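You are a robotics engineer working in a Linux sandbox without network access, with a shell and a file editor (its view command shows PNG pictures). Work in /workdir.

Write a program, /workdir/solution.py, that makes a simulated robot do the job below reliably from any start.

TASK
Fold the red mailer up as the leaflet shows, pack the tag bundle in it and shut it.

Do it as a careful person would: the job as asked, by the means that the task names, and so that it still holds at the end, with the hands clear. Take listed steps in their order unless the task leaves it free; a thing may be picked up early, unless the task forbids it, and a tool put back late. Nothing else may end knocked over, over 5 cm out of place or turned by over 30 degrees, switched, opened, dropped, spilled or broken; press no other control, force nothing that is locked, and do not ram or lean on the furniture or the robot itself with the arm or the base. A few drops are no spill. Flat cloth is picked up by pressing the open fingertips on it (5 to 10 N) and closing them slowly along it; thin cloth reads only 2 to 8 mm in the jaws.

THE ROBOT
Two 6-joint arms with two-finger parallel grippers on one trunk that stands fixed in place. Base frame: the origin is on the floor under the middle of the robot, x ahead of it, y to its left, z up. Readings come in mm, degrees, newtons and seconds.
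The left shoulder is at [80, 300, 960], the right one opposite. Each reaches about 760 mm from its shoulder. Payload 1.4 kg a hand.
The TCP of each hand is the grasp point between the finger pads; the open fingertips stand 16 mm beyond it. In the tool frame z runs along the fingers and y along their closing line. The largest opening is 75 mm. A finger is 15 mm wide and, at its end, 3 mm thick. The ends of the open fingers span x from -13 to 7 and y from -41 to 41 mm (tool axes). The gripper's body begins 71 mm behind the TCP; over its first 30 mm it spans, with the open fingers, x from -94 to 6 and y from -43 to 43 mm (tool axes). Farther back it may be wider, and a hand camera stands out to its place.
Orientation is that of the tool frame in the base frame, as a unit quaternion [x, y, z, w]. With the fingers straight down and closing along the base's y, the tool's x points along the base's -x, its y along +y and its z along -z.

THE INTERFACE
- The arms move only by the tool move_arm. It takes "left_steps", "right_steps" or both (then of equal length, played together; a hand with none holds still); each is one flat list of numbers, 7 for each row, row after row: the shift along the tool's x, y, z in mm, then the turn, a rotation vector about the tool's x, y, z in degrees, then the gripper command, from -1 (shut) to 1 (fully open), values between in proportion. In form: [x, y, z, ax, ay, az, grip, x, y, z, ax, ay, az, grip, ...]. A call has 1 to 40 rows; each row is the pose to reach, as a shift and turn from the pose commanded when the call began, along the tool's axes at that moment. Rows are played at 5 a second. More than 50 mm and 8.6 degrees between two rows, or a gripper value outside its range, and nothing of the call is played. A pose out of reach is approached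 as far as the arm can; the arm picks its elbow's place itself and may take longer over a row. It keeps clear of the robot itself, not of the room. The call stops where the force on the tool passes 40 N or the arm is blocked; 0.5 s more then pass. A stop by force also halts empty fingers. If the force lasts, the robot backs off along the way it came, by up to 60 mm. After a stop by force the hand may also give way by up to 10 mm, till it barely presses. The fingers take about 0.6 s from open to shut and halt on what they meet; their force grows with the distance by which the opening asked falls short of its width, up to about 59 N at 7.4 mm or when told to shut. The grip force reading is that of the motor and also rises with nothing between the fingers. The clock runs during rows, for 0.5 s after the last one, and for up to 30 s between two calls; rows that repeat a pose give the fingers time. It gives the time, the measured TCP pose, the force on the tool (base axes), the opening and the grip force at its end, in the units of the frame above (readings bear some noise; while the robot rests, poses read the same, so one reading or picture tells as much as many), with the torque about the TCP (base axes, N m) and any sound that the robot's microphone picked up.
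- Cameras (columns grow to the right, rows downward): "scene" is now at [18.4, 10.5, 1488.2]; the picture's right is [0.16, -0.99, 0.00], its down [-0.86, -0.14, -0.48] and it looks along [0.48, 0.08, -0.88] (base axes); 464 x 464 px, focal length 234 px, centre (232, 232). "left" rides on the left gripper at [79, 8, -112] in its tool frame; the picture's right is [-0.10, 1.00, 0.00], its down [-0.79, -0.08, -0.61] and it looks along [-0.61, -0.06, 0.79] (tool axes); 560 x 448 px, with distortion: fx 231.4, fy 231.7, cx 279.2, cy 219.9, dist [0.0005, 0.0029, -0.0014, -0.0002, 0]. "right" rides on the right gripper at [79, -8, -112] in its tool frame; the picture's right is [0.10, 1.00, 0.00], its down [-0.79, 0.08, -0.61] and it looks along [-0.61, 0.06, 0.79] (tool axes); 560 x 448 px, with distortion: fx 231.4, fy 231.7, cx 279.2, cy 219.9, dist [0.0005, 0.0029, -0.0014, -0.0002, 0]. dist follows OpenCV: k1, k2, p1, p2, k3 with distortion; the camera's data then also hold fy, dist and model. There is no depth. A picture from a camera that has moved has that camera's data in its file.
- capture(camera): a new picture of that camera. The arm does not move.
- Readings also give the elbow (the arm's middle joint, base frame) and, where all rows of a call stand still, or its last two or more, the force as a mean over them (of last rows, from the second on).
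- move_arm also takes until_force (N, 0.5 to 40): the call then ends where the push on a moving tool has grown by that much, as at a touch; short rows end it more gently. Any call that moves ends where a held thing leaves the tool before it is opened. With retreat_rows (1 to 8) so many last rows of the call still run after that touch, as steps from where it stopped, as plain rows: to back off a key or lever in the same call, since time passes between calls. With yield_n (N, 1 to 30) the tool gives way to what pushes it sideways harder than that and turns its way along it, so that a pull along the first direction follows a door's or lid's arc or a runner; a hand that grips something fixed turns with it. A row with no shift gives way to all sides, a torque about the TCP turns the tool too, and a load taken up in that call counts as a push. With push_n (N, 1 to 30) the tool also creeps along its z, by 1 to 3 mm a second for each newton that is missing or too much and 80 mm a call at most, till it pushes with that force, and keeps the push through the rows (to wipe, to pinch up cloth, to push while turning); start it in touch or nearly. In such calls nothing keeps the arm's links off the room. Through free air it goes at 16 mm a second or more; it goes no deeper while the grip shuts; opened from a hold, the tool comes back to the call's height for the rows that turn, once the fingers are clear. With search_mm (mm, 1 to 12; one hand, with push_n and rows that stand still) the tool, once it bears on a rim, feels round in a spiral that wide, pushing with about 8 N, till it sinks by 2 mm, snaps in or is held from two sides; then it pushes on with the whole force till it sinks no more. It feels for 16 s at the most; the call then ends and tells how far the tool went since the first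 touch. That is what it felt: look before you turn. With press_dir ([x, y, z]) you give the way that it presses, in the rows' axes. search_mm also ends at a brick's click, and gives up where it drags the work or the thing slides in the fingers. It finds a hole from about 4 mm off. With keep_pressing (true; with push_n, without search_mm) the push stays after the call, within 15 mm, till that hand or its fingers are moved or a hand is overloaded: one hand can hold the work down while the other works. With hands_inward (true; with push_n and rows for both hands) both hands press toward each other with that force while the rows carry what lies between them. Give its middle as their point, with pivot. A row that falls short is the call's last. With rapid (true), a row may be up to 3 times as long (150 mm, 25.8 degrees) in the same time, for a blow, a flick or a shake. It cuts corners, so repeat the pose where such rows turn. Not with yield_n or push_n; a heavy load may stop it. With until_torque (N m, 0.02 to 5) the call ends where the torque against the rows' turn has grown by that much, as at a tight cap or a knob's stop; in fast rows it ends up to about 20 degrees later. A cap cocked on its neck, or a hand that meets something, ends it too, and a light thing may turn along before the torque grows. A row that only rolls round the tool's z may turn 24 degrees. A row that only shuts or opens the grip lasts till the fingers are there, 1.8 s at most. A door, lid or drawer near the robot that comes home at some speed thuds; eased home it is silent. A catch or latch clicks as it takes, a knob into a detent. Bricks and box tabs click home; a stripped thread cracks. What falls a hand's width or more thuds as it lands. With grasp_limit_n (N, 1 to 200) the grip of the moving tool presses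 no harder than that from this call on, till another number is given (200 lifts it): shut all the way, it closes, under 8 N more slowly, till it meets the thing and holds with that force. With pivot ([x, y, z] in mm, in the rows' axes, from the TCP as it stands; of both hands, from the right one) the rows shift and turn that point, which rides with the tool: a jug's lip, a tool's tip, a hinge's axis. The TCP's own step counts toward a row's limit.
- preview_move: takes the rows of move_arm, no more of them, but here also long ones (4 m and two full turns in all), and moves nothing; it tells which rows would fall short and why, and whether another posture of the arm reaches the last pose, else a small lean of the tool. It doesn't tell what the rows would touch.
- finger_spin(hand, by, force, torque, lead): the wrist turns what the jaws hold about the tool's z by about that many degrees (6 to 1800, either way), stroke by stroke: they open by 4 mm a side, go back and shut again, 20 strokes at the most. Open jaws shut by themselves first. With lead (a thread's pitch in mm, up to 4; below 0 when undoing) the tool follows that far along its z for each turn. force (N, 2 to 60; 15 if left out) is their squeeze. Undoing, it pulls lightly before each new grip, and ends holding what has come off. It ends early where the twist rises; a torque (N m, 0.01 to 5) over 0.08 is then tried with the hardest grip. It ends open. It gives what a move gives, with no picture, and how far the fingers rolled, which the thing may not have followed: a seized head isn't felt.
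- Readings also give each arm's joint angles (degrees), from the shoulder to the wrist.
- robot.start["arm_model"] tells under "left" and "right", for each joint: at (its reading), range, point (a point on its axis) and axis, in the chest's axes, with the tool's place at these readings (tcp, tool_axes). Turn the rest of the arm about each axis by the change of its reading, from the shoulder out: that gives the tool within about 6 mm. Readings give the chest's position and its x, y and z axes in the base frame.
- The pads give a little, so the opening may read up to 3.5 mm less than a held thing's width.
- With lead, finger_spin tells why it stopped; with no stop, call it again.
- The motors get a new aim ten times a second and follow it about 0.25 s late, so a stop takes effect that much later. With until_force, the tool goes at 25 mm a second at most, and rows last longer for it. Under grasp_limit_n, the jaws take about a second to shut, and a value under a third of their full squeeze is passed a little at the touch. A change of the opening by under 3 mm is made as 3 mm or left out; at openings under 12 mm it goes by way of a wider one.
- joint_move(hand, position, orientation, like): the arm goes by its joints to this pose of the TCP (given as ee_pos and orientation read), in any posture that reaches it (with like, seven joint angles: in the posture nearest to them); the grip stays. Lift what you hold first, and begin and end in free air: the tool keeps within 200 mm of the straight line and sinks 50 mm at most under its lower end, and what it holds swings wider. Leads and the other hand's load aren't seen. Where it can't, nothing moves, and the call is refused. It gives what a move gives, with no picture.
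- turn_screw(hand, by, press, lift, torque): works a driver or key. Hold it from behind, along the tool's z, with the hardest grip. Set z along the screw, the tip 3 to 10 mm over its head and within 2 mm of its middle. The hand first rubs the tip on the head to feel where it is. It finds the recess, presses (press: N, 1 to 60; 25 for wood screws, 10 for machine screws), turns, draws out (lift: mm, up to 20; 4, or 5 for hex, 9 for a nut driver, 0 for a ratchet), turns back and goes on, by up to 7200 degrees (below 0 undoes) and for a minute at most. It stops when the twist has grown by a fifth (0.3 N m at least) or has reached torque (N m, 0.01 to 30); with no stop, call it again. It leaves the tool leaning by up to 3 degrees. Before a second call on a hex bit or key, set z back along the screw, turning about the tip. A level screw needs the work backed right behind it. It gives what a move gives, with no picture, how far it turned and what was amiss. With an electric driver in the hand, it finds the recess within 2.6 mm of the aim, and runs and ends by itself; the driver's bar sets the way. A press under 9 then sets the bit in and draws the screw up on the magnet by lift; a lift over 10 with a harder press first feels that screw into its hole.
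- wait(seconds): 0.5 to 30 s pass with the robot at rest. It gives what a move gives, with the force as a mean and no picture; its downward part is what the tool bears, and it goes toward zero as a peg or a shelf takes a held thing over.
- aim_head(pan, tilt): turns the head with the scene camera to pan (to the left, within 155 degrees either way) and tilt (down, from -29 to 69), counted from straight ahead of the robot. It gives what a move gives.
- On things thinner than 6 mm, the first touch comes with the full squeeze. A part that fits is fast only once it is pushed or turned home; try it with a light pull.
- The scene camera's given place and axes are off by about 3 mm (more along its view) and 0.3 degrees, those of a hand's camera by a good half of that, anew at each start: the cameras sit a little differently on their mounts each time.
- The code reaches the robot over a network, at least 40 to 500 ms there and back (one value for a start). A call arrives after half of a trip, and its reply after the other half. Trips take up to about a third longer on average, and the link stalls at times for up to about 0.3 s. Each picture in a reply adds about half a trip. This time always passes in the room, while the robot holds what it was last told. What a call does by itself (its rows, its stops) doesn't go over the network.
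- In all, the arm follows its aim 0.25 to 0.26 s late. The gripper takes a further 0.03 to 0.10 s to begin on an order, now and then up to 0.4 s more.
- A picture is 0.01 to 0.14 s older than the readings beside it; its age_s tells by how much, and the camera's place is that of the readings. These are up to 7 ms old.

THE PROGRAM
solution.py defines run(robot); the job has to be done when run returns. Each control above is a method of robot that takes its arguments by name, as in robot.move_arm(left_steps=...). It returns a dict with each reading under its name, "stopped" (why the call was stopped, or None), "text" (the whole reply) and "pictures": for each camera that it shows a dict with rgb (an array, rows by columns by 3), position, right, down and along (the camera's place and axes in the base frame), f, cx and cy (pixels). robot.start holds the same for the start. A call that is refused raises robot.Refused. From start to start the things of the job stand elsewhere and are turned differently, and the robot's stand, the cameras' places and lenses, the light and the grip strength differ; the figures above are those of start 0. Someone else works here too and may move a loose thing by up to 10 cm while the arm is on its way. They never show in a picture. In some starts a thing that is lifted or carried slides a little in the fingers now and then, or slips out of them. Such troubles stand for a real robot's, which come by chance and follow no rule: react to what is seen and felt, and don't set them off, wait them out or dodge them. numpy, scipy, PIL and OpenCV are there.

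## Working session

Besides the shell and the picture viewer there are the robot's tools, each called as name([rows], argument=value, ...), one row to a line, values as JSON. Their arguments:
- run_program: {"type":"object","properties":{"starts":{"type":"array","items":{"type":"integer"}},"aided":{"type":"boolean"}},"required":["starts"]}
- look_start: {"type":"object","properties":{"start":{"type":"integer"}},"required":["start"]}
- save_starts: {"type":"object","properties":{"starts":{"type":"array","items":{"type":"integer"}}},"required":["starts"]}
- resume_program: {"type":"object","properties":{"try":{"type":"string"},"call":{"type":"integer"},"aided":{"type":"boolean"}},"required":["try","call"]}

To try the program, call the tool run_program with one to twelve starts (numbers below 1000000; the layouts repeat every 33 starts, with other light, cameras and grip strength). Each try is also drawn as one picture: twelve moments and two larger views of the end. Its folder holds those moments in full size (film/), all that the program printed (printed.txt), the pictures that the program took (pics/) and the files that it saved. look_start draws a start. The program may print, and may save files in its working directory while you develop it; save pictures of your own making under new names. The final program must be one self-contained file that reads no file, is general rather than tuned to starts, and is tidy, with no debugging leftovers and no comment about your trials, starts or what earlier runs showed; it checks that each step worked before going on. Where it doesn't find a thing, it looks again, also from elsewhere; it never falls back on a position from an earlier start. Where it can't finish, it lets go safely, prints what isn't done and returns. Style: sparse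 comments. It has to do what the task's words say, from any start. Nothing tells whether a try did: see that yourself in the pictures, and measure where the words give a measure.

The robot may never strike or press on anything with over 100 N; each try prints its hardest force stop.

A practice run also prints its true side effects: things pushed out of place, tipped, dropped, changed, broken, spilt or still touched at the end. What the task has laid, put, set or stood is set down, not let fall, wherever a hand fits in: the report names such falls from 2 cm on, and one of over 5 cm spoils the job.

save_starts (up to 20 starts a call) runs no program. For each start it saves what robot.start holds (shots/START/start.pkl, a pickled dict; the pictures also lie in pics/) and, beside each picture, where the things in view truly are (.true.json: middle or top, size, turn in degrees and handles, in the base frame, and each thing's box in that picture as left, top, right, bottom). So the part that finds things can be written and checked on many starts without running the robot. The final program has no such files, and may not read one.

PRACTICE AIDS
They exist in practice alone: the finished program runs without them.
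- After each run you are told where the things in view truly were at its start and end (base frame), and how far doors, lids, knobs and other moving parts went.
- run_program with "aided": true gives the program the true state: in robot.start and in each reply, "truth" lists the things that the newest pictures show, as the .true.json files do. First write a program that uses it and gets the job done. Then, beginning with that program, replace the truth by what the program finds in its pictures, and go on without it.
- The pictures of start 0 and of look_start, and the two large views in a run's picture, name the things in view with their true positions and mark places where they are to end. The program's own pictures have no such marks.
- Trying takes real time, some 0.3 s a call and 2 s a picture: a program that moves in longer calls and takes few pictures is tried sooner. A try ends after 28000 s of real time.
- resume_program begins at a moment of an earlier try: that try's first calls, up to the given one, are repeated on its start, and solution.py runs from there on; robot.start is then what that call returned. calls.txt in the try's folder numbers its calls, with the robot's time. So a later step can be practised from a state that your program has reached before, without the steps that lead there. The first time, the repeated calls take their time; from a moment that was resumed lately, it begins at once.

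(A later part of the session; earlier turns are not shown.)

```bash
cd /workdir; cat dev/k_job.py
```

```text
# ---------------------------------------------------------------- folding

LENGTH = {'front': 157, 'back': 157, 'lid': 145, 'tuck': 137, 'outer': 93, 'top': 87, 'ear': 43, 'wing': 83}
WORKER = {-1: 'left', 1: 'right'}
WALLS = 'front', 'back'
LID_DEPTH = 78  # from the TCP to the crease of the pinched lid
TUCKED = 122  # far enough for the tuck flap to pass inside the front wall, but it stays springy and holds the lid


def moment(kind, angle):
    """What it takes to fold a crease so far, in N mm."""
    return 0.028 * LENGTH[kind] * np.clip(0.41 * angle + 8, 0, max(angle, 0))


def pad(R, toward, width):
    """The end of the pad of the finger that lies toward a side."""
    return vec(1, np.sign(R[:, 1] @ toward) * width / 2, 16)


def side_angles(s, outer, top, inner):
    return {('outer', s): outer, ('top', s): top, ('inner', s): inner}


def front_push(box, lean, angle, share=1.0):
    """The outer pad on the front wall, at first on its overhanging edge; the tool starts with this lean."""
    width = np.interp(angle, (0, 40, 90), (75, 70, 30))
    R = frame(box.way(0.1, sin(np.interp(angle, (0, 60), (lean, 10))), -1), box.way(-1, 0))
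    if angle < 80:
        depth = np.interp(angle, (30, 70), (lean - 2, 8))
        p, push = box.at(-42, -WALL - 45.5 * cos(angle), 0.8 + 45.5 * sin(angle)) + R[:, 2] * depth, box.way(0, 4)
    else:
        p = box.but({'front': angle}).at(-42, -WALL - 38, 0, 'front')
        push = moment('front', angle) / 38 * box.way(0, sin(angle), cos(angle))
    return Aim(p, R, width, push * share, pad(R, box.way(0, -1), width))


def wall_grip(box, angle, width=SHUT):
    box = box.but({'front': angle})
    return Aim(box.at(-42, -WALL - 22, CARD / 2, 'front'), frame(box.way(0, 1, 0, 'front'), box.way(-1, 0)), width)


def side_grip(box, tilt, width=SHUT):
    return Aim(box.at(-78, -20, 28), frame(box.way(0, sin(tilt), -cos(tilt)), box.way(0, -1)), width)


def way_to(start, end):
    return places_between(start, vec(*end[:2], start[2] + wrap(end[2] - start[2])))


class Folder(Mover):
    def __init__(self, robot):
        super().__init__(robot)
        self.lid_depth = LID_DEPTH

    def hold(self, hand, work, boxes, spots, force=20, gripping=False):
        """Pins the card down on one of these spots, clear of the other hand's work and of the card in all these states."""
        card = np.vstack([card_points(box, ['bottom']) for box in boxes])
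        card = card[card[:, 2] > TABLE + 4]
        work = work[::max(len(work) // 7, 1)] + work[-1:]
        out = outward(hand, self.box.origin)[0]

        def options():
            for tilt in (30, 20, 42):
                for azimuth in (0, 25, 50, -25, 75):
                    for roll in (0, 45, -45, 90, -90):
                        R = frame(pointing(out - SIGN[hand] * azimuth, tilt), -pointing(out, 90)) @ spin([0, 0, roll])
                        yield from (Aim(self.box.at(u, v, CARD), R, tip=lowest_tip(R)) for u, v in spots)

        def room(aim):
            own = min(self.room(hand, [aim, aim.shifted(-aim.R[:, 2] * 60)], work[-1]), hand_gap(aim, card).min(initial=99) + 6)
            return own if own < 4 else min(own, self.room(OTHER[hand], work, aim, alone=False))

        aim = choose(options(), room)
        if not gripping and self.room(hand, [aim], alone=False) < min(room(aim), 15):
            self.park(OTHER[hand])
        self.travel(hand, aim.shifted(-aim.R[:, 2] * 60))
        self.confirm()
        self.go(hand, aim.shifted(-aim.R[:, 2] * 4), speed=100)
        self.go(hand, aim.shifted(UP * 2), aim.but(push=-UP * 4), aim.but(push=-UP * force), speed=50)

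    def skis(self, s, tilt=54, turn=0):
        """The orientation in which the slopes of both fingers lie level across a side of the box."""
        way = self.box.way(-s * cos(turn), sin(turn))
        return frame(way * sin(tilt) - UP * cos(tilt), way)

    def steady(self, s, work, spot=(78, -12), width=24):
        """Holds the box down by a finished side wall."""
        hand, p = WORKER[s], self.box.at(s * spot[0], spot[1], 48.6)
        aims = (Aim(p, self.skis(s, tilt, turn), width, tip=vec(-15, 0, 6)) for tilt in (44, 50, 55) for turn in (0, -10, -20, 10, -30))
        aim = choose(aims, lambda aim: min(self.room(hand, [aim], work[0]), self.room(OTHER[hand], work, aim, alone=False) - 4), 14)
        starts = aim.shifted(UP * 30), aim.shifted(UP * 5 - 28 * aim.R[:, 2])
        self.travel(hand, choose(starts, lambda start: hand_gap(start, self.things()).min(), 10, -np.inf))
        self.confirm()
        self.go(hand, aim.shifted(UP * 3), *[aim.but(push=-UP * force) for force in (7, 7, 11, 17)], speed=50)
        self.see()

    def ear_press(self, s, angles, alongs, force=0):
        """The fingers on the top edges of a side's ears, so far along them, with the walls at these angles."""
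        box = self.box.but(dict(zip(WALLS, angles)))
        front, back = (box.at(s * (EAR + along), k * (WALL + 54.3 - 0.6 * along), 0.8, (wall + ' ear', s))
                       for wall, k, along in zip(WALLS, (-1, 1), alongs))
        _, span, rise = (back - front) @ box.R
        R = spin(box.way(np.degrees(np.arctan2(rise, max(span, 50))), 0)) @ self.skis(s)
        return Aim((front + back) / 2, R, max(span - 11, SHUT), -UP * force, vec(-21, 0, 0))

    def wall_angles(self):
        return vec(*(self.box.angles[wall] for wall in WALLS))

    def raise_walls(self, s):
        """Draws the front and back walls upright by the ears of one side, and holds them so."""
        hand, press, drift = WORKER[s], partial(self.ear_press, s), 0
        for _ in range(5):
            angles = self.wall_angles()
            aside = np.interp(angles.min(), (50, 66), (-0.5, 1.5)) - drift
            alongs = choose((vec(a + aside, a - aside) for a in np.arange(26, 36, 0.5)), lambda a: OPEN - press(angles, a).width, 0, -np.inf)
            self.travel(hand, press(angles, alongs).shifted(UP * 30))
            self.confirm()
            self.go(hand, press(angles, alongs).shifted(UP * 3), *[press(angles, alongs, force) for force in (7, 7, 14, 14)], speed=50)
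            for goal, force in ((72, 18), (90, 18), (91, 18)):
                ends = np.maximum(angles, goal)
                self.play({hand: [press(a, alongs, force) for a in np.linspace(angles, ends, int((ends - angles).max() / 5) + 2)[1:]]})
                box, tool = self.see(dict(zip(WALLS, ends))), self.arms[hand].actual(vec(-21, 0, 0))
                angles = self.wall_angles()
                alongs = vec(*(s * box.local(tool.p + box.way(0, k * (tool.width + 11) / 2), (wall + ' ear', s))[0] - EAR for wall, k in zip(WALLS, (-1, 1))))
                print('    alongs', alongs, self.box.local(tool.p), tool.width)  #D
                if angles.min() > 85 or alongs.max() > 40:
                    break
            if angles.min() > 85 and alongs.max() < 33:
                return
            # the fingers have slid along the ears; the walls now rest steeper, which gives a better hold
            drift += np.clip((box.local(tool.p)[1] - 0.8) / 2, -2, 2)
            self.let_go(hand)
            self.see({'front': 66, 'back': 64})
        raise Trouble("the front and back walls don't come upright")

    def release(self, hand):
        self.let_go(hand)
        self.park(hand, OTHER[hand])

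    def pry(self, hand, edge, angles, force):
        """Lifts a flat flap by the friction of a pad on its cut edge; gives the way off it."""
        def pushed(angle, along, down=0, out=0):
            aim, inward = edge(angle)
            return aim.shifted(-inward * out, push=inward * along - UP * down)
        self.travel(hand, pushed(0, 0, out=4).shifted(UP * 30))
        self.go(hand, pushed(0, 0, out=4).shifted(UP * 3), speed=80)
        touch = (0, 1, 4), (0, 5, 4), (0, 5, 4), (3, 5, 2), (6, 4), (6, 4), (force(0) + 1, 2.5), (force(0), 1)
        self.play({hand: [pushed(0, *x) for x in touch] + [pushed(a, force(a)) for a in angles]})
        return pushed(angles[-1], 0), pushed(angles[-1] * 0.8, 0, out=22)

    # ------------------------------------------------------------ back wall

    def lid_edge(self, chord):
        box = self.box
        R, r = frame(box.way(0, -sin(4), -cos(4)), box.way(-1, 0)), TIP - WALL - min(chord, 45) ** 2 / 400
        return (Aim(box.at(0, WALL + r * cos(chord), r * sin(chord) + 0.2), R, 70, tip=pad(R, box.way(0, 1), 70)),
                box.way(0, -cos(chord), -sin(chord)))

    def lid_grip(self, back, bend, width=SHUT, share=0.0, place=None):
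        box = Mailer(self.box.place if place is None else place, {'back': back, 'lid': bend})
        force = share * (moment('back', back) + moment('lid', -bend)) / (LID - WALL)
        return Aim(box.at(0, LID, CARD / 2, 'lid'), frame(box.way(0, -1, 0, 'lid'), box.way(-1, 0)), width,
                   force * box.way(0, 0, 1, 'back'), vec(1, 0, self.lid_depth))

    def lift_lid(self):
        hand = 'left'
        # a first lift leaves the edge just off the table, where the pad gets below it
        self.go(hand, *self.pry(hand, self.lid_edge, np.arange(1, 20, 2), lambda a: 7), speed=60)
        for _ in range(5):
            self.pry(hand, self.lid_edge, np.r_[1:30:2, 31:65:3], lambda a: np.interp(a, (15, 40, 55), (4, 2, 1)))
            self.go(hand, self.lid_edge(0)[0].but(p=self.box.at(0, 84, 98), push=self.box.way(0, -1.5)), speed=70)
            back = self.see({'back': 33, 'lid': 59}, {'back': 0, 'lid': 0}).angles['back']
            if back > 15:
                return self.pinch_lid(back, 88 - back)
            self.box = self.box.but({'back': 0, 'lid': 0})
        raise Trouble("the lid doesn't lift")

    def pinch_lid(self, back, bend):
        self.lid_depth = LID_DEPTH
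        self.go('left', self.lid_grip(back, bend, 30), *[self.lid_grip(back, bend)] * 4, speed=60, grasp_limit_n=40)
        crease, tool = self.see({'back': back, 'lid': bend}).at(0, LID, CARD / 2, 'lid'), self.arms['left'].actual()
        self.lid_depth = (crease - tool.tcp()) @ tool.R[:, 2]

    def take_lid(self):
        """Takes the raised lid between the fingers, coming from its side."""
        self.lid_depth, back = LID_DEPTH, self.box.angles['back']
        rest, bend = self.box.angles['lid'], self.upright(self.box.place) - back

        def way_in(turn):
            wide = self.lid_grip(back, turn, OPEN)
            wide = wide.shifted(self.box.but({'lid': turn}).way(0, 0, np.clip(95 * sin(rest - turn), -45, 45), 'lid'))
            return [wide.shifted(self.box.way(-150, 0)), wide]
        aside, wide = choose(map(way_in, np.arange(max(rest, bend - 20), bend + 25, 5)), partial(self.room, 'left'), 5)
        self.travel('left', aside)
        self.confirm()
        self.go('left', wide, speed=90)
        self.pinch_lid(back, bend)

    def upright(self, place):
        """The angle at which the left arm can hold the lid with the blank at a place."""
        return choose(range(82, 120, 4), lambda back: self.arms['left'].joints(self.lid_grip(back, 0, place=place).shifted(UP * 4))[1], 8)

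    def back_wall(self):
        grip, flat = self.lid_grip, self.box.at(0, TIP, 0, 'tuck')[2] < TABLE + 60
        if flat:
            self.box = Mailer(self.box.place)
            self.bring_blank()
        self.loose |= {'back', 'lid'}
        self.hold('right', [self.lid_edge(0)[0], self.lid_edge(40)[0], grip(90, 0), grip(140, -45)],
                  [self.box.but({'back': 140, 'lid': -45})], [(0, -18), (15, -18)])
        self.see()
        self.lift_lid() if flat else self.take_lid()
        self.go('left', *[grip(*x, share=1) for x in ((42, 45), (55, 32), (72, 16), (90, 0)) if x[0] > self.box.angles['back']], speed=60)
        self.go('left', *[grip(*x, share=1) for x in ((110, -20), (125, -35), (140, -45))], speed=70)
        self.peek()  #D
        self.go('left', grip(120, -30, share=0.5), grip(100, -15), grip(82, 0), speed=70)
        self.see({'back': 82, 'lid': 0})
        self.go('left', grip(82, 0).shifted(UP * 4))
        self.let_go('right')
        self.park('right')
        self.drag_by_lid()

    def drag_by_lid(self):
        """Takes the blank to where its front wall sticks out over the table's edge."""
        goal = choose((self.edge_place + (x, 0, 0) for x in range(14)), lambda place: self.front_room(Mailer(place), 8), 2, -np.inf)
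        path = way_to(self.box.place, goal)
        backs = np.maximum.accumulate([self.upright(place) for place in path])
        back, aim = backs[-1], goal
        self.go('left', *[self.lid_grip(a, 0, place=place).shifted(UP * 4) for a, place in zip(backs, path)], speed=100)
        self.box = self.box.but({'back': back, 'lid': 0})
        for _ in range(2):
            self.box = self.box.at_place(goal)
            miss = (Mailer(goal).at(-42, -RIM) - self.see().at(-42, -RIM))[0]
            if not 1.5 < abs(miss) < 25:
                break
            aim = aim + (miss, 0, 0)
            self.go('left', self.lid_grip(back, 0, place=aim).shifted(UP * 4), speed=50)
        box, wide = self.box, self.lid_grip(back, 0, OPEN, place=aim)
        self.hold('right', [self.arms['left'].aim, wide], [box], [(104, 0), (150, 0)], 12, gripping=True)
        self.go('left', wide, wide.shifted(box.way(-150, 0)), speed=100)
        self.box = box.but({'back': 72, 'lid': -12})
        self.let_go('right')
        self.park()

    # ------------------------------------------------------------ front wall

    def front_room(self, box, lean):
        return self.room('left', [front_push(box, lean, 0, 0).shifted(box.way(0, -lean / 2))])

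    def front_wall(self):
        hand = 'left'
        if not 4 < self.table.front - self.box.at(-42, -RIM)[0] < 35 or abs(wrap(self.box.place[2] + 85)) > 18 or self.front_room(self.box, 6) < 0:
            self.take_lid()
            self.drag_by_lid()
            self.see()
        self.loose.add('front')
        lean = choose(range(16, 5, -1), partial(self.front_room, self.box), 1)

        def push(angle, share=1.0):
            return front_push(self.box, lean, angle, share)
        self.hold('right', [push(a) for a in range(0, 141, 20)] + [wall_grip(self.box, 88)],
                  [self.box.but({'front': a}) for a in (90, 140)], [(40, 22), (55, 10)], 24)
        start = front_push(self.see(), lean, 0, 0).shifted(self.box.way(0, -lean / 2))
        self.travel(hand, start.shifted(self.box.way(0, 12, 30)))
        self.go(hand, start.shifted(UP * 14), start, push(0), speed=35)
        self.play({hand: [push(a) for a in np.r_[0, 0:40:2.5]]})
        self.peek()  #D
        self.play({hand: [push(a) for a in range(40, 141, 5)] + [push(a, 0) for a in range(135, 80, -10)]})
        if self.see({'front': 80}, {'front': 0}).angles['front'] < 50:
            raise Trouble("the front wall doesn't lift")
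        self.go(hand, wall_grip(self.box, 88, 30), *[wall_grip(self.box, 88)] * 3, speed=60, grasp_limit_n=30)
        self.let_go('right')
        self.park('right')
        self.drag_to_bench(partial(wall_grip, angle=88))
< truncated lines 277-335 >
...first + 10, 162, 9)] + [push(162)] * dwell + [push(a, 0) for a in range(150, 60, -14)]})
                self.let_go(hand, 50)
                self.see({name: 88, wall: 55}, {})
        self.release(OTHER[hand])

    # ------------------------------------------------------------ side walls

    def side_lean(self, s, lean):
        return self.box.R @ spin([0, s * lean, 0]) @ spin([28, 0, 0]) @ frame(-UP, (0, -1, 0))

    def side_edge(self, s, angle):
        box, R = self.box, self.side_lean(s, 4)
        return (Aim(box.at(s * (131 + 47 * cos(angle)), -22, 47 * sin(angle) + 0.2), R, 40, tip=pad(R, box.way(s, 0), 40) + (6, 0, 0)),
                box.way(-s * cos(angle), 0, -sin(angle)))

    def side_push(self, s, outer, over, lean=0, width=SHUT, reach=23, share=1.0):
        """One finger on the inner wall, which is turned by over against the outer wall."""
        box = self.box
        bent = box.but(side_angles(s, outer, over / 2, over / 2))
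        p, R = bent.at(s * (INNER + reach), -6, 0, ('inner', s)), self.side_lean(s, lean)
        arms = [box.local(p) - box.local(bent.at(s * u, 0, 0.8, on)) for u, on in ((SIDE, 'bottom'), (130, ('top', s)))]
        force = np.linalg.solve([(-a[2], s * a[0]) for a in arms], [moment('outer', outer), moment('top', over / 2)])
        force *= share * min(1, 4.5 / max(np.linalg.norm(force), 1e-6))
        tip = pad(R, box.way(-s, 0), width + np.interp(outer + over, (170, 200), (5.6, 0))) + (5, 0, 0)
        return Aim(p, R, width, box.way(s * force[0], 0, force[1]), tip)

    def lift_side(self, s):
        for _ in range(6):
            if self.box.at(s * END, 0, 0, ('inner', s))[2] > TABLE + 11 or self.box.angles['outer', s] > 30:
                return
            self.go(WORKER[s], *self.pry(WORKER[s], partial(self.side_edge, s), np.arange(4, 77, 6), lambda a: 4), speed=60)
            self.see(side_angles(s, 0, 17, 3), side_angles(s, 0, 0, 0))
        raise Trouble("a side doesn't lift")

    def roll_side(self, s, held, ease):
        hand, way, push = WORKER[s], self.box.way, partial(self.side_push, s)
        if self.box.angles['outer', s] < 75:
            under = push(0, 25, 50, share=0)
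            self.travel(hand, under.shifted(way(s * 45, 0, 25)))
            self.go(hand, under.shifted(way(s * 30, 0)), under, push(10, 42, 50, share=0.5), push(35, 50, 45), push(50, 54, 35),
                    push(65, 60, 22, 25), push(80, 66, 10, 45), push(90, 75, 0, 56, 30), speed=45)
        else:
            self.travel(hand, push(90, 75, 0, 56, 30, 0).shifted(UP * 20))
        if 'front' in self.loose:
            # walls that lean in would prop the top strip
            front, back = (self.box.angles[wall] for wall in WALLS)
            over = np.clip(max(front, back) - 88, 0, 3) + ease
            self.press_walls(held, OTHER[hand], 1.6 * over, np.clip((back - front) / 2, -3, 3), 17 - 2.5 * over)
        self.go(hand, *[push(*x, 32) for x in ((88, 105, -5, 56), (88, 130, -12, 54), (90, 152, -20, 42))], speed=45)
        self.peek()  #D

    def press_walls(self, held, hand, wider, aside, force):
        self.go(hand, *[held.but(width=max(held.width + wider, SHUT), push=self.box.way(0, aside, -force))] * 3, speed=30)
        self.peek()  #D

    def lock_side(self, s, held):
        """Pinches the doubled wall and slides down it till the tab drops into its slot; whether it has."""
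        hand, R = WORKER[s], self.side_lean(s, -20)

        def pinch(u, z, width=None):
            gap = (SIDE + CARD / 2 - u) * cos(20) + (48.6 - z) * sin(20)
            return Aim(self.box.at(s * u, -6, z), R, gap if width is None else width, tip=pad(R, self.box.way(-s, 0), gap) + (5, 0, 0))
        self.heard, shut = '', pinch(75.2, 22.5, SHUT)
        self.go(hand, pinch(62, 19), pinch(62, 19), speed=40)
        self.go(hand, pinch(68, 20.5, SHUT), *[shut] * 4, grasp_limit_n=30)
        self.peek()  #D
        for squeeze, down in ((5, 12), (18, 21)):
            if 'click' not in self.heard:
                self.go(hand, shut, shut, shut.shifted(-UP * down), speed=15, grasp_limit_n=squeeze)
                self.peek()  #D
            # it only takes while the front and back walls are square
            for press in ((0, 0, 17), (-3, 0, 20), (-3, 4, 20), (-3, -4, 20), (6, 0, 9), (0, 0, 14), (-7, 0, 23)):
                if 'click' not in self.heard and 'front' in self.loose:
                    self.press_walls(held, OTHER[hand], *press)
        self.go(hand, shut.shifted(-UP * 5), *[shut.shifted(-UP * 5, width=34)] * 3, grasp_limit_n=200)
        self.go(hand, shut.shifted(UP * 35, width=34), shut.shifted(self.box.way(s * 25, 0, 60), width=34), speed=90)
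        return 'click' in self.heard

    def tab_shows(self, s):
        """Whether the holding hand's camera sees a side's white tab out of its slot."""
        view = self.look(WORKER[-s])
        sweep = np.array([self.box.at(s * u, v, z) for u, z in ((72, 3), (48, 3), (28, 30), (36, 40)) for v in (-7, 7)])
        green = view.rgb[..., 1][view.paint([sweep]) > view.hidden]
        return len(green) < 100 or (green > 1.7 * np.median(green) + 30).sum() > 6

    def side(self, s):
        self.centre_box()
        self.loose |= set(side_angles(s, 0, 0, 0))
        push = partial(self.side_push, s)
        if 'front' in self.loose:
            self.raise_walls(-s)
        else:
            self.steady(-s, [self.side_edge(s, 76)[0], push(90, 75, 0, 56, 30), push(90, 152, -20, 42, 32), push(90, 180, -20, 12, 25)])
        held = self.arms[WORKER[-s]].aim
        done = dict.fromkeys([*side_angles(s, 0, 0, 0), ('front ear', s), ('back ear', s), *WALLS], 90)
        self.lift_side(s)
        for ease in (0, 1, -1):
            self.roll_side(s, held, ease)
            self.box = self.box.but(done)
            if not self.lock_side(s, held):
                self.press_walls(held, WORKER[-s], 0, 0, 17)
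                tab = self.tab_shows(s)
                if self.see({}, side_angles(s, 88, 55, 85), side_angles(s, 60, 50, 60)).angles['outer', s] < 84 or tab:
                    continue
            self.box, self.loose = self.box.but(done), self.loose - set(done)
            return self.release(WORKER[-s])
        raise Trouble("a side wall's tab doesn't go into its slot")

    # ------------------------------------------------------------ lid

    def wing_tilt(self, s, turn):
        return self.box.R @ spin([0, 0, -s * turn]) @ frame((-s * sin(50), 0, -cos(50)), (s, 0, 0))

    def wing_grip(self, s, angle, width=SHUT):
        p = self.box.but({'lid': 0, ('wing', s): angle}).at(s * (WING + 16), LID + 48, CARD / 2, ('wing', s))
        return Aim(p, self.wing_tilt(s, angle), width, tip=vec(-5, 0, 16))

    def wing_squeeze(self, s, angle, lid=0, behind=0, reach=23):
        """The front finger on the wing, the other one behind the lid."""
        box = self.box.but({'lid': 0})
        p, R = box.but({('wing', s): angle, 'lid': lid}).at(s * (WING + reach), LID + 52, 0, ('wing', s)), self.wing_tilt(s, 0)
        width = box.local(p, 'lid')[2] + behind
        tip = pad(R, box.way(0, -1), width + np.interp(angle, (70, 110), (5.6, 0))) - (6, 0, 0)
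        return Aim(p, R, width, box.way(-s * np.interp(angle, (60, 100, 140), (0, 3.5, 0)), 0), tip)

    def turn_wing(self, s):
        hand, grip, way = WORKER[s], partial(self.wing_grip, s), self.box.way
        start = grip(0, 60).shifted(way(0, 8))
        self.travel(hand, start.shifted(way(s * 45, 0, 15)))
        self.go(hand, start, grip(0, 30), *[grip(0)] * 3, speed=80, grasp_limit_n=25)
        self.play({hand: [grip(a) for a in np.linspace(5, 116, 23)]})
        self.pause(6)
        self.play({hand: [grip(a) for a in np.linspace(109, 66, 7)] + [grip(66, 16)] * 2})
        self.go(hand, grip(66, 16).shifted(way(s * 22, -30, 10)), speed=80)
        self.go(hand, self.wing_squeeze(s, 60, 0, 40).shifted(way(s * 45, -6, 5)))

    def squeeze_wing(self, s, most):
        hand, squeeze, way = WORKER[s], partial(self.wing_squeeze, s), self.box.way
        first, lid = min(self.box.angles['wing', s], 70), self.box.angles['lid']
        start = squeeze(first, lid, 40, 27)
        self.travel(hand, start.shifted(way(s * 45, -6, 5)))
        self.go(hand, start.shifted(way(s * 12, 0)), speed=80)
        self.go(hand, squeeze(80, lid, 40, 26), squeeze(95, lid / 2 - 4, 38, 24), squeeze(115, -13, 36), squeeze(128, -8, 15),
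                squeeze(142), squeeze(most), squeeze(most), speed=45, grasp_limit_n=25)
        self.pause(4)
        self.peek()  #D
        loose = squeeze(most).about(POINT).but(width=62).shifted(way(0, -17))
        self.go(hand, loose, loose.shifted(way(s * 75, 0, 15)), speed=60)

    def wing(self, s):
        name, grip = ('wing', s), partial(self.wing_grip, s)
        self.centre_box()
        self.loose.add(name)
        self.steady(-s, [grip(0), grip(60), grip(115), self.wing_squeeze(s, 165)])
        for most in (159, 159, 164, 169, 174):
            self.turn_wing(s) if self.box.angles[name] < 40 else self.squeeze_wing(s, most)
            # a wing that stands out more would jam on the side wall
            if self.see(*({name: a, 'lid': -3} for a in (88, 62, 0))).angles[name] > 84.5:
                self.loose.remove(name)
                return self.release(WORKER[-s])
        raise Trouble("a wing doesn't stay folded")

    def tuck_grip(self, lid, tuck, width=SHUT):
        box = self.box.but({'lid': lid, 'tuck': tuck})
        return Aim(box.at(-25, TUCK + 12, CARD / 2, 'tuck'), frame(box.way(0, -1, 0, 'tuck'), box.way(-1, 0)), width)

    def tuck_squeeze(self, lid, tuck, tilt=8, behind=0, reach=28, force=0):
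        """One finger on the tuck flap, the other behind or on the lid."""
        box = self.box.but({'lid': lid, 'tuck': tuck})
        lean = np.interp(self.bench_place[0], (410, 480), (16, 25))
        p, R = box.at(-12, TUCK + reach, 0, 'tuck'), box.R @ spin([tilt, 0, 0]) @ frame((sin(lean), 0, -cos(lean)), (-1, 0, 0))
        width = box.local(p, 'lid')[2] / cos(lid - tilt) + behind
        tip = pad(R, box.way(0, -1), width + np.interp(tuck + lid - tilt, (70, 110), (5.6, 0))) + (6, 0, 0)
        return Aim(p, R, width, unit(box.at(-12, LID, 0, 'lid') - p) * force, tip)

    def lid_press(self, lid, tilt, width, force):
        R = self.tuck_squeeze(lid, 90, tilt).R
        return Aim(self.box.but({'lid': lid}).at(-12, TUCK - 26, 0, 'lid'), R, width, -UP * force, pad(R, self.box.way(0, 1), width) + (6, 0, 0))

    def fold_tuck(self):
        hand, grip, box = 'left', self.tuck_grip, self.box
        tilts, out = np.clip(box.angles['tuck'] - 10, 8, 45) + np.arange(0, 25, 6), box.way(0, 45, 0, 'tuck')

        def wide(tilt):
            return grip(0, tilt, 70).but(p=box.at(-25, TUCK + 12, CARD / 2, 'tuck'))
        tilt = choose(tilts, lambda tilt: self.room(hand, [wide(tilt).shifted(out)]), 4)
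        self.travel(hand, wide(tilt).shifted(out))
        self.go(hand, wide(tilt), grip(4, tilt, 30), *[grip(4, tilt)] * 3, speed=80, grasp_limit_n=25)
        self.play({hand: [grip(4 - 30 * t, tilt + (108 - tilt) * t) for t in np.linspace(0.05, 1, 22)]})
        self.pause(6)
        print('    tuck width', self.arms[hand].width)  #D
        self.play({hand: [grip(-26 + 28 * t, 108 - 47 * t) for t in np.linspace(0.12, 1, 8)] + [grip(2, 61, 24)] * 2})
        self.go(hand, grip(2, 61, 24).shifted(-grip(2, 61).R[:, 2] * 40), speed=80)
        self.see({'lid': -4, 'tuck': 60}, {'lid': -8})

    def lid_lift(self, angle):
        """The shut fingers below the lid, so far round its crease."""
        radius = np.interp(angle, (0, 84), (80, 98))
        return Aim(self.box.at(-42, WALL - radius * sin(angle), 47 + radius * cos(angle)), self.tuck_squeeze(0, 90, 43).R)

    def reopen_lid(self):
        sweep = [self.lid_lift(a) for a in np.arange(min(self.box.angles['lid'] + 35, 84), -18, -7)]
        self.steady(1, sweep[::2], (82, -42), SHUT)
        self.travel('left', sweep[0].shifted(self.box.way(0, -35, 10)))
        self.go('left', *sweep, speed=50)
        self.pause(3)
        self.let_go('left')
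        self.see(*({'lid': -3, 'tuck': a} for a in (45, 20, 0)))
        self.let_go('right')
        self.park()

    def bend_tuck(self):
        """Takes the tuck flap and the upright lid between the fingers, and bends the flap in."""
        hand, grip, squeeze = 'left', self.tuck_grip, self.tuck_squeeze
        self.steady(1, [grip(4, 8), grip(-11, 58), grip(-26, 108), squeeze(15, 64, 0, 25), squeeze(0, 165)], (78, -31), 12)
        self.fold_tuck()
        if self.box.angles['tuck'] < 35:
            self.fold_tuck()
        start = squeeze(self.box.angles['lid'] - 3, 58, 8, 25, 31)
        self.travel(hand, start.shifted(self.box.way(0, 8, 20)))
        self.go(hand, start.shifted(self.box.way(0, 4, 4)), squeeze(8, 60, 4, 25, 31, 0.5), squeeze(16, 68, -2, 20, 30, 1),
                squeeze(20, 80, -8, 15, force=2), squeeze(22, 95, -8, 10, force=3), squeeze(22, 106, -8, 8, force=4), speed=45, grasp_limit_n=40)
        # the opening that clamps the flap at the right angle depends on where the finger has landed on it
        crease, arm = self.see({'lid': 22, 'tuck': 104}).at(-12, TUCK, CARD / 2, 'lid'), self.arms[hand]
        reach = np.clip(np.linalg.norm((arm.actual(arm.aim.tip).p - crease) @ self.box.R[:, 1:]), 16, 35)
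        print('    reach', round(reach, 1))  #D
        self.go(hand, *[squeeze(24, TUCKED, -8, reach=reach, force=2)] * 4, speed=45)
        self.peek()  #D
        self.let_go('right')
        return reach

    def lid(self):
        hand, press = 'left', self.lid_press
        self.loose |= {'lid', 'tuck'}
        if self.box.angles['lid'] < 68:
            self.centre_box()
            if self.box.angles['lid'] > 12:
                self.reopen_lid()
            reach = self.bend_tuck()
            self.play({hand: [self.tuck_squeeze(a, TUCKED, a - 32, reach=reach) for a in range(27, 76, 4)]})
            self.peek()  #D
            self.go(hand, press(75, 25, 42, 2), speed=45)
        else:
            self.travel(hand, press(50, 5, 52, 0))
        self.go(hand, press(78, 5, 52, 3), speed=45)
        self.go(hand, press(89, 0, 56, 5), press(93, 0, 56, 10), press(93, 0, 56, 10), speed=30)
        self.peek()  #D
        self.box = self.box.but({'lid': 91, 'tuck': 88})
        self.park('right')
        # a crease that is held for a while springs back less
        self.pause(8)
        self.let_go(hand, 110)
        self.inspect_lid()

    def inspect_lid(self):
        """Looks at the lid from above, then from the side."""
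        outcomes = [{'lid': lid, 'tuck': tuck} for lid, tuck in ((90, 88), (72, 75), (50, 60), (15, 60))]
        box = self.see(*outcomes, place=(15, 15, 8))
        self.park()
        self.travel('right', self.wing_squeeze(1, 60, 0, 40).but(p=box.at(150, 0, 75)))
        if self.see(*outcomes).angles['lid'] > 84:
            self.loose -= {'lid', 'tuck'}
        self.park('right')
```

```bash
cd /workdir; sed -n 272,340p dev/k_job.py; cat dev/m_run.py; cat dev/g_eyes.py
```

```text
            raise Trouble("the front wall doesn't lift")
        self.go(hand, wall_grip(self.box, 88, 30), *[wall_grip(self.box, 88)] * 3, speed=60, grasp_limit_n=30)
        self.let_go('right')
        self.park('right')
        self.drag_to_bench(partial(wall_grip, angle=88))
        self.box = self.box.but({'front': 74})
        self.go(hand, wall_grip(self.box, 74), *[wall_grip(self.box, 74, 30)] * 2, speed=60)
        self.release(hand)

    def drag_to_bench(self, grip):
        """Takes the box, which the left hand holds, to where the hands have room."""
        self.go('left', *[grip(Mailer(place)) for place in way_to(self.box.place, self.bench_place)], speed=80)
        self.box = self.box.at_place(self.bench_place)

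    def centre_box(self):
        """Brings the box back to its place if it has got away from it."""
        miss = self.box.place - self.bench_place
        if np.abs(miss[:2]).max() < 25 and abs(wrap(miss[2])) < 10:
            return

        def room(grip):
            return self.room('left', [grip(self.box)], card=card_points(self.box, only=['lid', 'tuck', ('wing', -1)]))
        grip = partial(wall_grip, angle=self.box.angles['front'])
        if self.box.angles['outer', -1] > 80:
            grip = choose((partial(side_grip, tilt=tilt) for tilt in (25, 35, 45, 15)), room, least=-np.inf)
            if room(grip) < 0:
                return
        wide = grip(self.box, width=26)
        self.travel('left', wide.shifted(-60 * wide.R[:, 2]))
        self.confirm()
        self.go('left', wide, *[grip(self.box)] * 3, speed=60, grasp_limit_n=30)
        self.drag_to_bench(grip)
        self.go('left', *[grip(self.box, width=26)] * 3)
        self.release('left')
        self.see(place=(12, 12, 10))

    # ------------------------------------------------------------ ears

    def ear_push(self, s, wall, angle, share=1.0, tilt=38):
        box, name, t = self.box, (wall + ' ear', s), 1 if wall == 'back' else -1
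        bent = box.but({name: angle, wall: np.interp(angle, (0, 110, 160), (box.angles[wall], 58, 45))})
        p, turn = bent.at(s * (EAR + 29), t * (WALL + 15), -4, name), np.interp(angle, (0, 90, 160), (-10, 0, 35))
        p += bent.way(0, t, 0, wall) * max(TABLE + 9 - p[2], 0) / sin(bent.angles[wall])
        tilt = np.interp(angle, (10, 50), (tilt, 38))
        R = facing(WORKER[s], p, box.way(-s * cos(turn) * sin(tilt), t * sin(turn) * sin(38), -cos(tilt)), box.way(-s, 0))
        return Aim(p, R, SHUT, share * moment('ear', angle) / 29 * bent.way(0, 0, 1, name), vec(1, 0, 16))

    def ears(self, s):
        hand = WORKER[s]
        self.centre_box()
        self.hold(OTHER[hand], [self.ear_push(s, wall, a) for wall in WALLS for a in (-25, 60, 110, 160)], [self.box], [(-s * 10, 0), (-s * 25, 0)])
        self.see()
        for wall in WALLS:
            things = self.bundle.points()
            pushes = (partial(self.ear_push, s, wall, tilt=tilt) for tilt in (38, 33, 29))
            name, push = (wall + ' ear', s), choose(pushes, lambda push: hand_gap(push(-27), things).min(), 7, -np.inf)
            self.loose.add(name)
            for dwell in (10, 25, 40):
                first = self.box.angles[name] - 25
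                if first > 60:
                    break
                self.travel(hand, push(first, 0).shifted(-40 * push(first).R[:, 2]))
                self.go(hand, push(first, 0), speed=70)
                self.play({hand: [push(a) for a in np.arange(first + 10, 162, 9)] + [push(162)] * dwell + [push(a, 0) for a in range(150, 60, -14)]})
                self.let_go(hand, 50)
                self.see({name: 88, wall: 55}, {})
        self.release(OTHER[hand])

    # ------------------------------------------------------------ side walls


# ---------------------------------------------------------------- the job

class Job(Folder):
    def __init__(self, robot):
        super().__init__(robot)
        self.ready = self.packed = False

    def prepare(self):
        self.survey()
        self.calibrate(3)
        self.clear_bundle()
        self.bring_blank()
        self.calibrate(5)
        self.clear_bundle()
        self.ready = True

    def pack(self):
        self.centre_box()
        for _ in range(4):
            self.find_bundle()
            inside, beside = (Bundle((*self.box.at(u, v)[:2], self.box.place[2])) for u, v in ((0, 2), (172, -15)))
            if self.carry_bundle(inside):
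                break
            if self.bundle.gap(beside.origin[None]) < -20 and abs(sin(self.bundle.place[2] - beside.place[2])) < 0.2:
                raise Trouble("the right arm doesn't reach into the box")
            if not self.carry_bundle(beside):
                self.drag_bundle(beside.origin)
            self.park()
        self.park()
        self.see()
        u, v, _ = self.box.local(self.find_bundle().origin)
        self.packed = abs(u) < 13 and abs(v) < 18

    def settled(self, name):
        return name not in self.loose and self.box.angles[name] > 75

    def steps(self):
        """Each step's name and action, what the creases may look like after it, and whether it is done."""
        def folded(*names, least=62):
            return lambda: all(self.box.angles[name] > least for name in names)
        yield 'finding the things', self.prepare, [], lambda: self.ready
        yield 'back wall', self.back_wall, [{'back': a, 'lid': b} for a, b in ((70, -10), (25, 25), (0, 0))], folded('back', least=55)
        yield 'front wall', self.front_wall, [{'front': a} for a in (72, 35, 0)], folded('front', least=55)
        for s in (-1, 1):
            ears = [(wall + ' ear', s) for wall in WALLS]
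            yield f'{WORKER[s]} ears', partial(self.ears, s), [dict(zip(ears, x)) for x in ((88, 88), (88, 0), (0, 0))], folded(*ears)
        for s in (1, -1):
            outcomes = [side_angles(s, *x) for x in ((90, 90, 90), (45, 50, 50), (0, 17, 3))]
            yield f'{WORKER[s]} side wall', partial(self.side, s), outcomes, partial(self.settled, ('inner', s))
        yield 'packing the tag bundle', self.pack, [], lambda: self.packed
        for s in (1, -1):
            yield f'{WORKER[s]} wing', partial(self.wing, s), [{('wing', s): a} for a in (62, 0)], partial(self.settled, ('wing', s))
        yield 'shutting the lid', self.lid, [{'lid': a, 'tuck': b} for a, b in ((91, 88), (50, 55), (-8, 50))], partial(self.settled, 'lid')

    def attempt(self, action, outcomes, done):
        for _ in range(4):
            try:
                action()
                if outcomes and 'tuck' not in self.loose:
                    self.see()
            except Trouble as trouble:
                print('Trouble:', trouble)
                self.troubled()  #D
                self.free_hands()
                with suppress(Trouble):
                    if outcomes:
                        self.see({}, *outcomes)
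            if done():
                return True
        return False

    def work(self):
        steps = list(self.steps())
        for k, (name, *step) in enumerate(steps):
            if self.skipped(k, name): continue  #D
            if not self.attempt(*step):
                return print('Not done:', ', '.join(name for name, *_ in steps[k:]))
        print('The mailer is packed and shut.')


def run(robot):
    job = Job(robot)
    try:
        job.work()
    except Exception as error:
        job.free_hands()
        print('Not finished:', repr(error))


# ---------------------------------------------------------------- looking

HEAD_AIMS = (10, 60), (-15, 55), (30, 50)
FLAT = doubts()


def camera_pose(hand, cal, mount):
    q, offset, axes = mount
    p, R = true_pose(hand, cal, q)
    return p + R @ (offset + cal[11:14]), R @ spin(cal[14:17]) @ axes


def apart(a, b):
    """How far a thing has moved between two places, its turn counted too."""
    return np.linalg.norm(a.place[:2] - b.place[:2]) + 1.5 * abs(wrap(a.place[2] - b.place[2]))


class Eyes(Hands):
    def __init__(self, robot):
        super().__init__(robot)
        self.scene_error = np.zeros(6)
        self.loose = set()  # the creases that may have moved
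        self.sights = []  # for each place of the flat blank: that place and the cameras' poses as it showed them

    def look(self, camera):
        reply = self.robot.capture(camera=camera)
        self.heard += reply['text']
        view = View(reply['pictures'][camera])
        view.camera = camera
        if camera in HANDS:
            arm = self.arms[camera]
            p, R = fk(camera, arm.q)[:2]
            view.mount = arm.bent(), R.T @ (view.position - p), R.T @ view.axes
            view.position, view.axes = camera_pose(camera, arm.cal, view.mount)
            view.doubt = np.multiply(view.doubt, 1 + np.linalg.norm(arm.aim.push) / 3)
        else:
            view.mount = view.position, view.axes
            view = view.nudged(self.scene_error)
        for hand, arm in self.arms.items():
            links, own = arm_pieces(hand, arm.q, arm.actual())
            view.hidden |= cv2.dilate(view.paint(own if hand == camera else links + own), np.ones((5, 5), np.uint8))
        return view

    def see(self, *guesses, place=(8, 8, 5)):
        """Looks where the mailer stands and how it is folded, starting from each guess at its creases."""
        views = [self.look(camera) for camera in ('scene', *HANDS) if camera == 'scene' or not self.parked(camera)]
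        doubt = doubts(place, self.loose)
        fit = max((Fit(views, self.box.but(guess), doubt) for guess in guesses or [{}]), key=Fit.merit)
        if fit.share < 0.55:
            found = search_mailer(views[0], fit.mailer)
            fit = max([fit] + [Fit(views, self.box.but(guess).at_place(found.place), doubt) for guess in guesses or [{}]], key=Fit.merit)
        self.saw(views, guesses, doubt, fit)  #D
        if fit.share < 0.3 or fit.matched < 25:
            raise Trouble("the mailer doesn't show as expected")
        self.box = fit.guess.but({name: fit.mailer.angles[name] for name in self.loose}).at_place(fit.mailer.place)
        self.override()  #D
        return self.box

    def confirm(self):
        planned = self.box
        if apart(self.see(), planned) > 14:
            raise Trouble('the mailer has been moved')

    def find_bundle(self):
        """Finds the bundle from the head, turning it and clearing the view where need be."""
        for attempt in range(3):
            bundle = search_bundle(self.look('scene'))
            if bundle is None and attempt:
                bundle = self.scan_for_bundle()
            if bundle is not None:
                self.bundle = bundle
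                return bundle
            self.park('right', *['left'] * attempt)
        raise Trouble("the tag bundle doesn't show")

    def scan_for_bundle(self):
        for y in (-150, -50, -250):
            try:
                self.travel('right', Aim((380, y, TABLE + 200), frame(pointing(10, 25), (1, 0, 0)) @ spin([0, 0, 180]), OPEN))
            except Trouble:
                continue
            bundle = search_bundle(self.look('right'))
            if bundle is not None:
                return bundle

    def survey(self):
        """Finds the flat blank, the table and the bundle."""
        self.play({hand: self.swing(hand, arm.aim_at(PARK, SHUT)) for hand, arm in self.arms.items()})
        for pan, tilt in HEAD_AIMS:
            self.take(self.robot.aim_head(pan=pan, tilt=tilt), {})
            view = self.look('scene')
            fit = Fit([view], search_mailer(view, Mailer((450, 100, 0))), FLAT)
            if fit.share > 0.6 and fit.matched > 100:
                return self.take_stock(view, fit.mailer)
        raise Trouble("the mailer doesn't show")

    def take_stock(self, view, blank):
        self.box, self.bundle = Mailer(blank.place), search_bundle(view)
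        if self.bundle is not None:
            view.hidden |= cv2.dilate(view.paint([self.bundle.points()]), np.ones((5, 5), np.uint8))
        self.table = search_table(view, blank.at(0, 45))
        self.stocked(view)  #D

    def viewpoints(self, hand, count, seen):
        """Poses, as unlike each other as can be, from which a hand's camera has the blank in view."""
        arm, things, options = self.arms[hand], self.things(), []
        toward = unit((shoulder(hand) - self.box.origin) * (1, 1, 0))
        out = np.degrees(np.arctan2(-toward[1], -toward[0]))
        far = np.linalg.norm((shoulder(hand) - self.box.origin)[:2])
        target = self.box.at(0, 30) + toward * np.clip(far - 520, 0, 160)
        for tilt, azimuth in [(5, 0)] + [(tilt, azimuth) for tilt in (25, 45) for azimuth in (0, -45, 45, -90, 90)]:
            for roll in range(-100, 101, 25):
                R = frame(pointing(out + azimuth, tilt), -pointing(out, 90)) @ spin([0, 0, roll])
                gaze = R @ unit((-0.4, 0, 0.9))
                aim = Aim(target + gaze * min(190 / gaze[2], -190) - R @ vec(79, 0, -128), R)
                aim = aim.shifted(UP * max(TABLE + 65 - aim.p[2], 0))
                q, margin = arm.joints(aim)
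                if margin > 10 and gaze[2] < -0.6 and self.room(hand, [aim], card=things, floor=20) > 10 and self.gaps[4:].min() > 25:
                    options.append((q, aim))
        picked = []
        while len(picked) < min(count, len(options)):
            known = seen + [q for q, _ in picked] or [vec(0, 45, 100, 30, 90, 100)]
            picked.append(max(options, key=lambda o: min(np.linalg.norm((o[0] - q) * (2, 1, 1, 1, 1, 0.6)) for q in known)))
        return [aim for _, aim in sorted(picked, key=lambda o: o[0][5])]

    def sight(self, view):
        """The camera's pose as the flat blank shows it, with the weight of that, or None."""
        view.doubt = 25, 5
        fit = Fit([view], self.box, FLAT / 1000, (40, 40, 30, 24, 16, 16, 10, 6, 4, 3, 2))
        self.sighted(view, fit)  #D
        if fit.share > 0.7 and fit.matched > 60:
            spread = fit.spread[-7:-1, -7:-1] + np.diag(np.repeat((0.4, 0.08), 3) ** 2)
            return view.camera, view.mount, fit.views[0].position, fit.views[0].axes, np.linalg.inv(np.linalg.cholesky(spread))

    def calibrate(self, count):
        """Learns the errors of both arms and all cameras from views of the flat blank."""
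        for _ in range(3):
            self.park()
            blank = self.see()
            earlier, sights = copy.copy(self.sights), []
            self.sights.append((blank, sights))
            for hand in HANDS:
                seen = [s[1][0] for _, group in earlier for s in group if s[0] == hand]
                for aim in self.viewpoints(hand, count, seen):
                    self.travel(hand, aim)
                    sights += filter(None, [self.sight(self.look(hand))])
                self.park(hand)
            view = self.look('scene')
            if apart(Fit([view], blank, FLAT).mailer, blank) < 2.5:
                sights += filter(None, [self.sight(view)])
                return self.adjust()
            self.sights = earlier
        raise Trouble("the mailer doesn't lie still")

    def adjust(self):
        size = len(CAL_MEAN)

        def parts(x):
            return dict(zip(HANDS, (x[:size], x[size:2 * size]))), x[2 * size:2 * size + 6], x[2 * size + 6:].reshape(-1, 3)

        def misfit(x):
            cal, scene, shifts = parts(x)
            rows = [(cal[hand] - CAL_MEAN) / CAL_SD for hand in HANDS] + [scene / np.repeat((3, 0.35), 3)]
            for (blank, sights), shift in zip(self.sights, shifts):
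                turn = spin([0, 0, shift[2]])
                for camera, mount, position, axes, weight in sights:
                    p, R = camera_pose(camera, cal[camera], mount) if camera in HANDS else (mount[0] + scene[:3], spin(scene[3:]) @ mount[1])
                    p, R = blank.origin + turn.T @ (p - blank.origin - vec(*shift[:2], 0)), turn.T @ R
                    rows.append(weight @ np.r_[p - position, rotvec(R @ axes.T)])
            return np.concatenate(rows)
        first = np.r_[self.arms['left'].cal, self.arms['right'].cal, self.scene_error, np.zeros(3 * len(self.sights))]
        solved = least_squares(misfit, first, loss='soft_l1', f_scale=3, max_nfev=30)
        self.adjusted(solved)  #D
        cal, self.scene_error, shifts = parts(solved.x)
        for hand, arm in self.arms.items():
            arm.cal = cal[hand]
            arm.aim = arm.aim_at(arm.sent, arm.aim.width)
        self.take_stock(self.look('scene'), Mailer(self.box.place + shifts[-1]))
```

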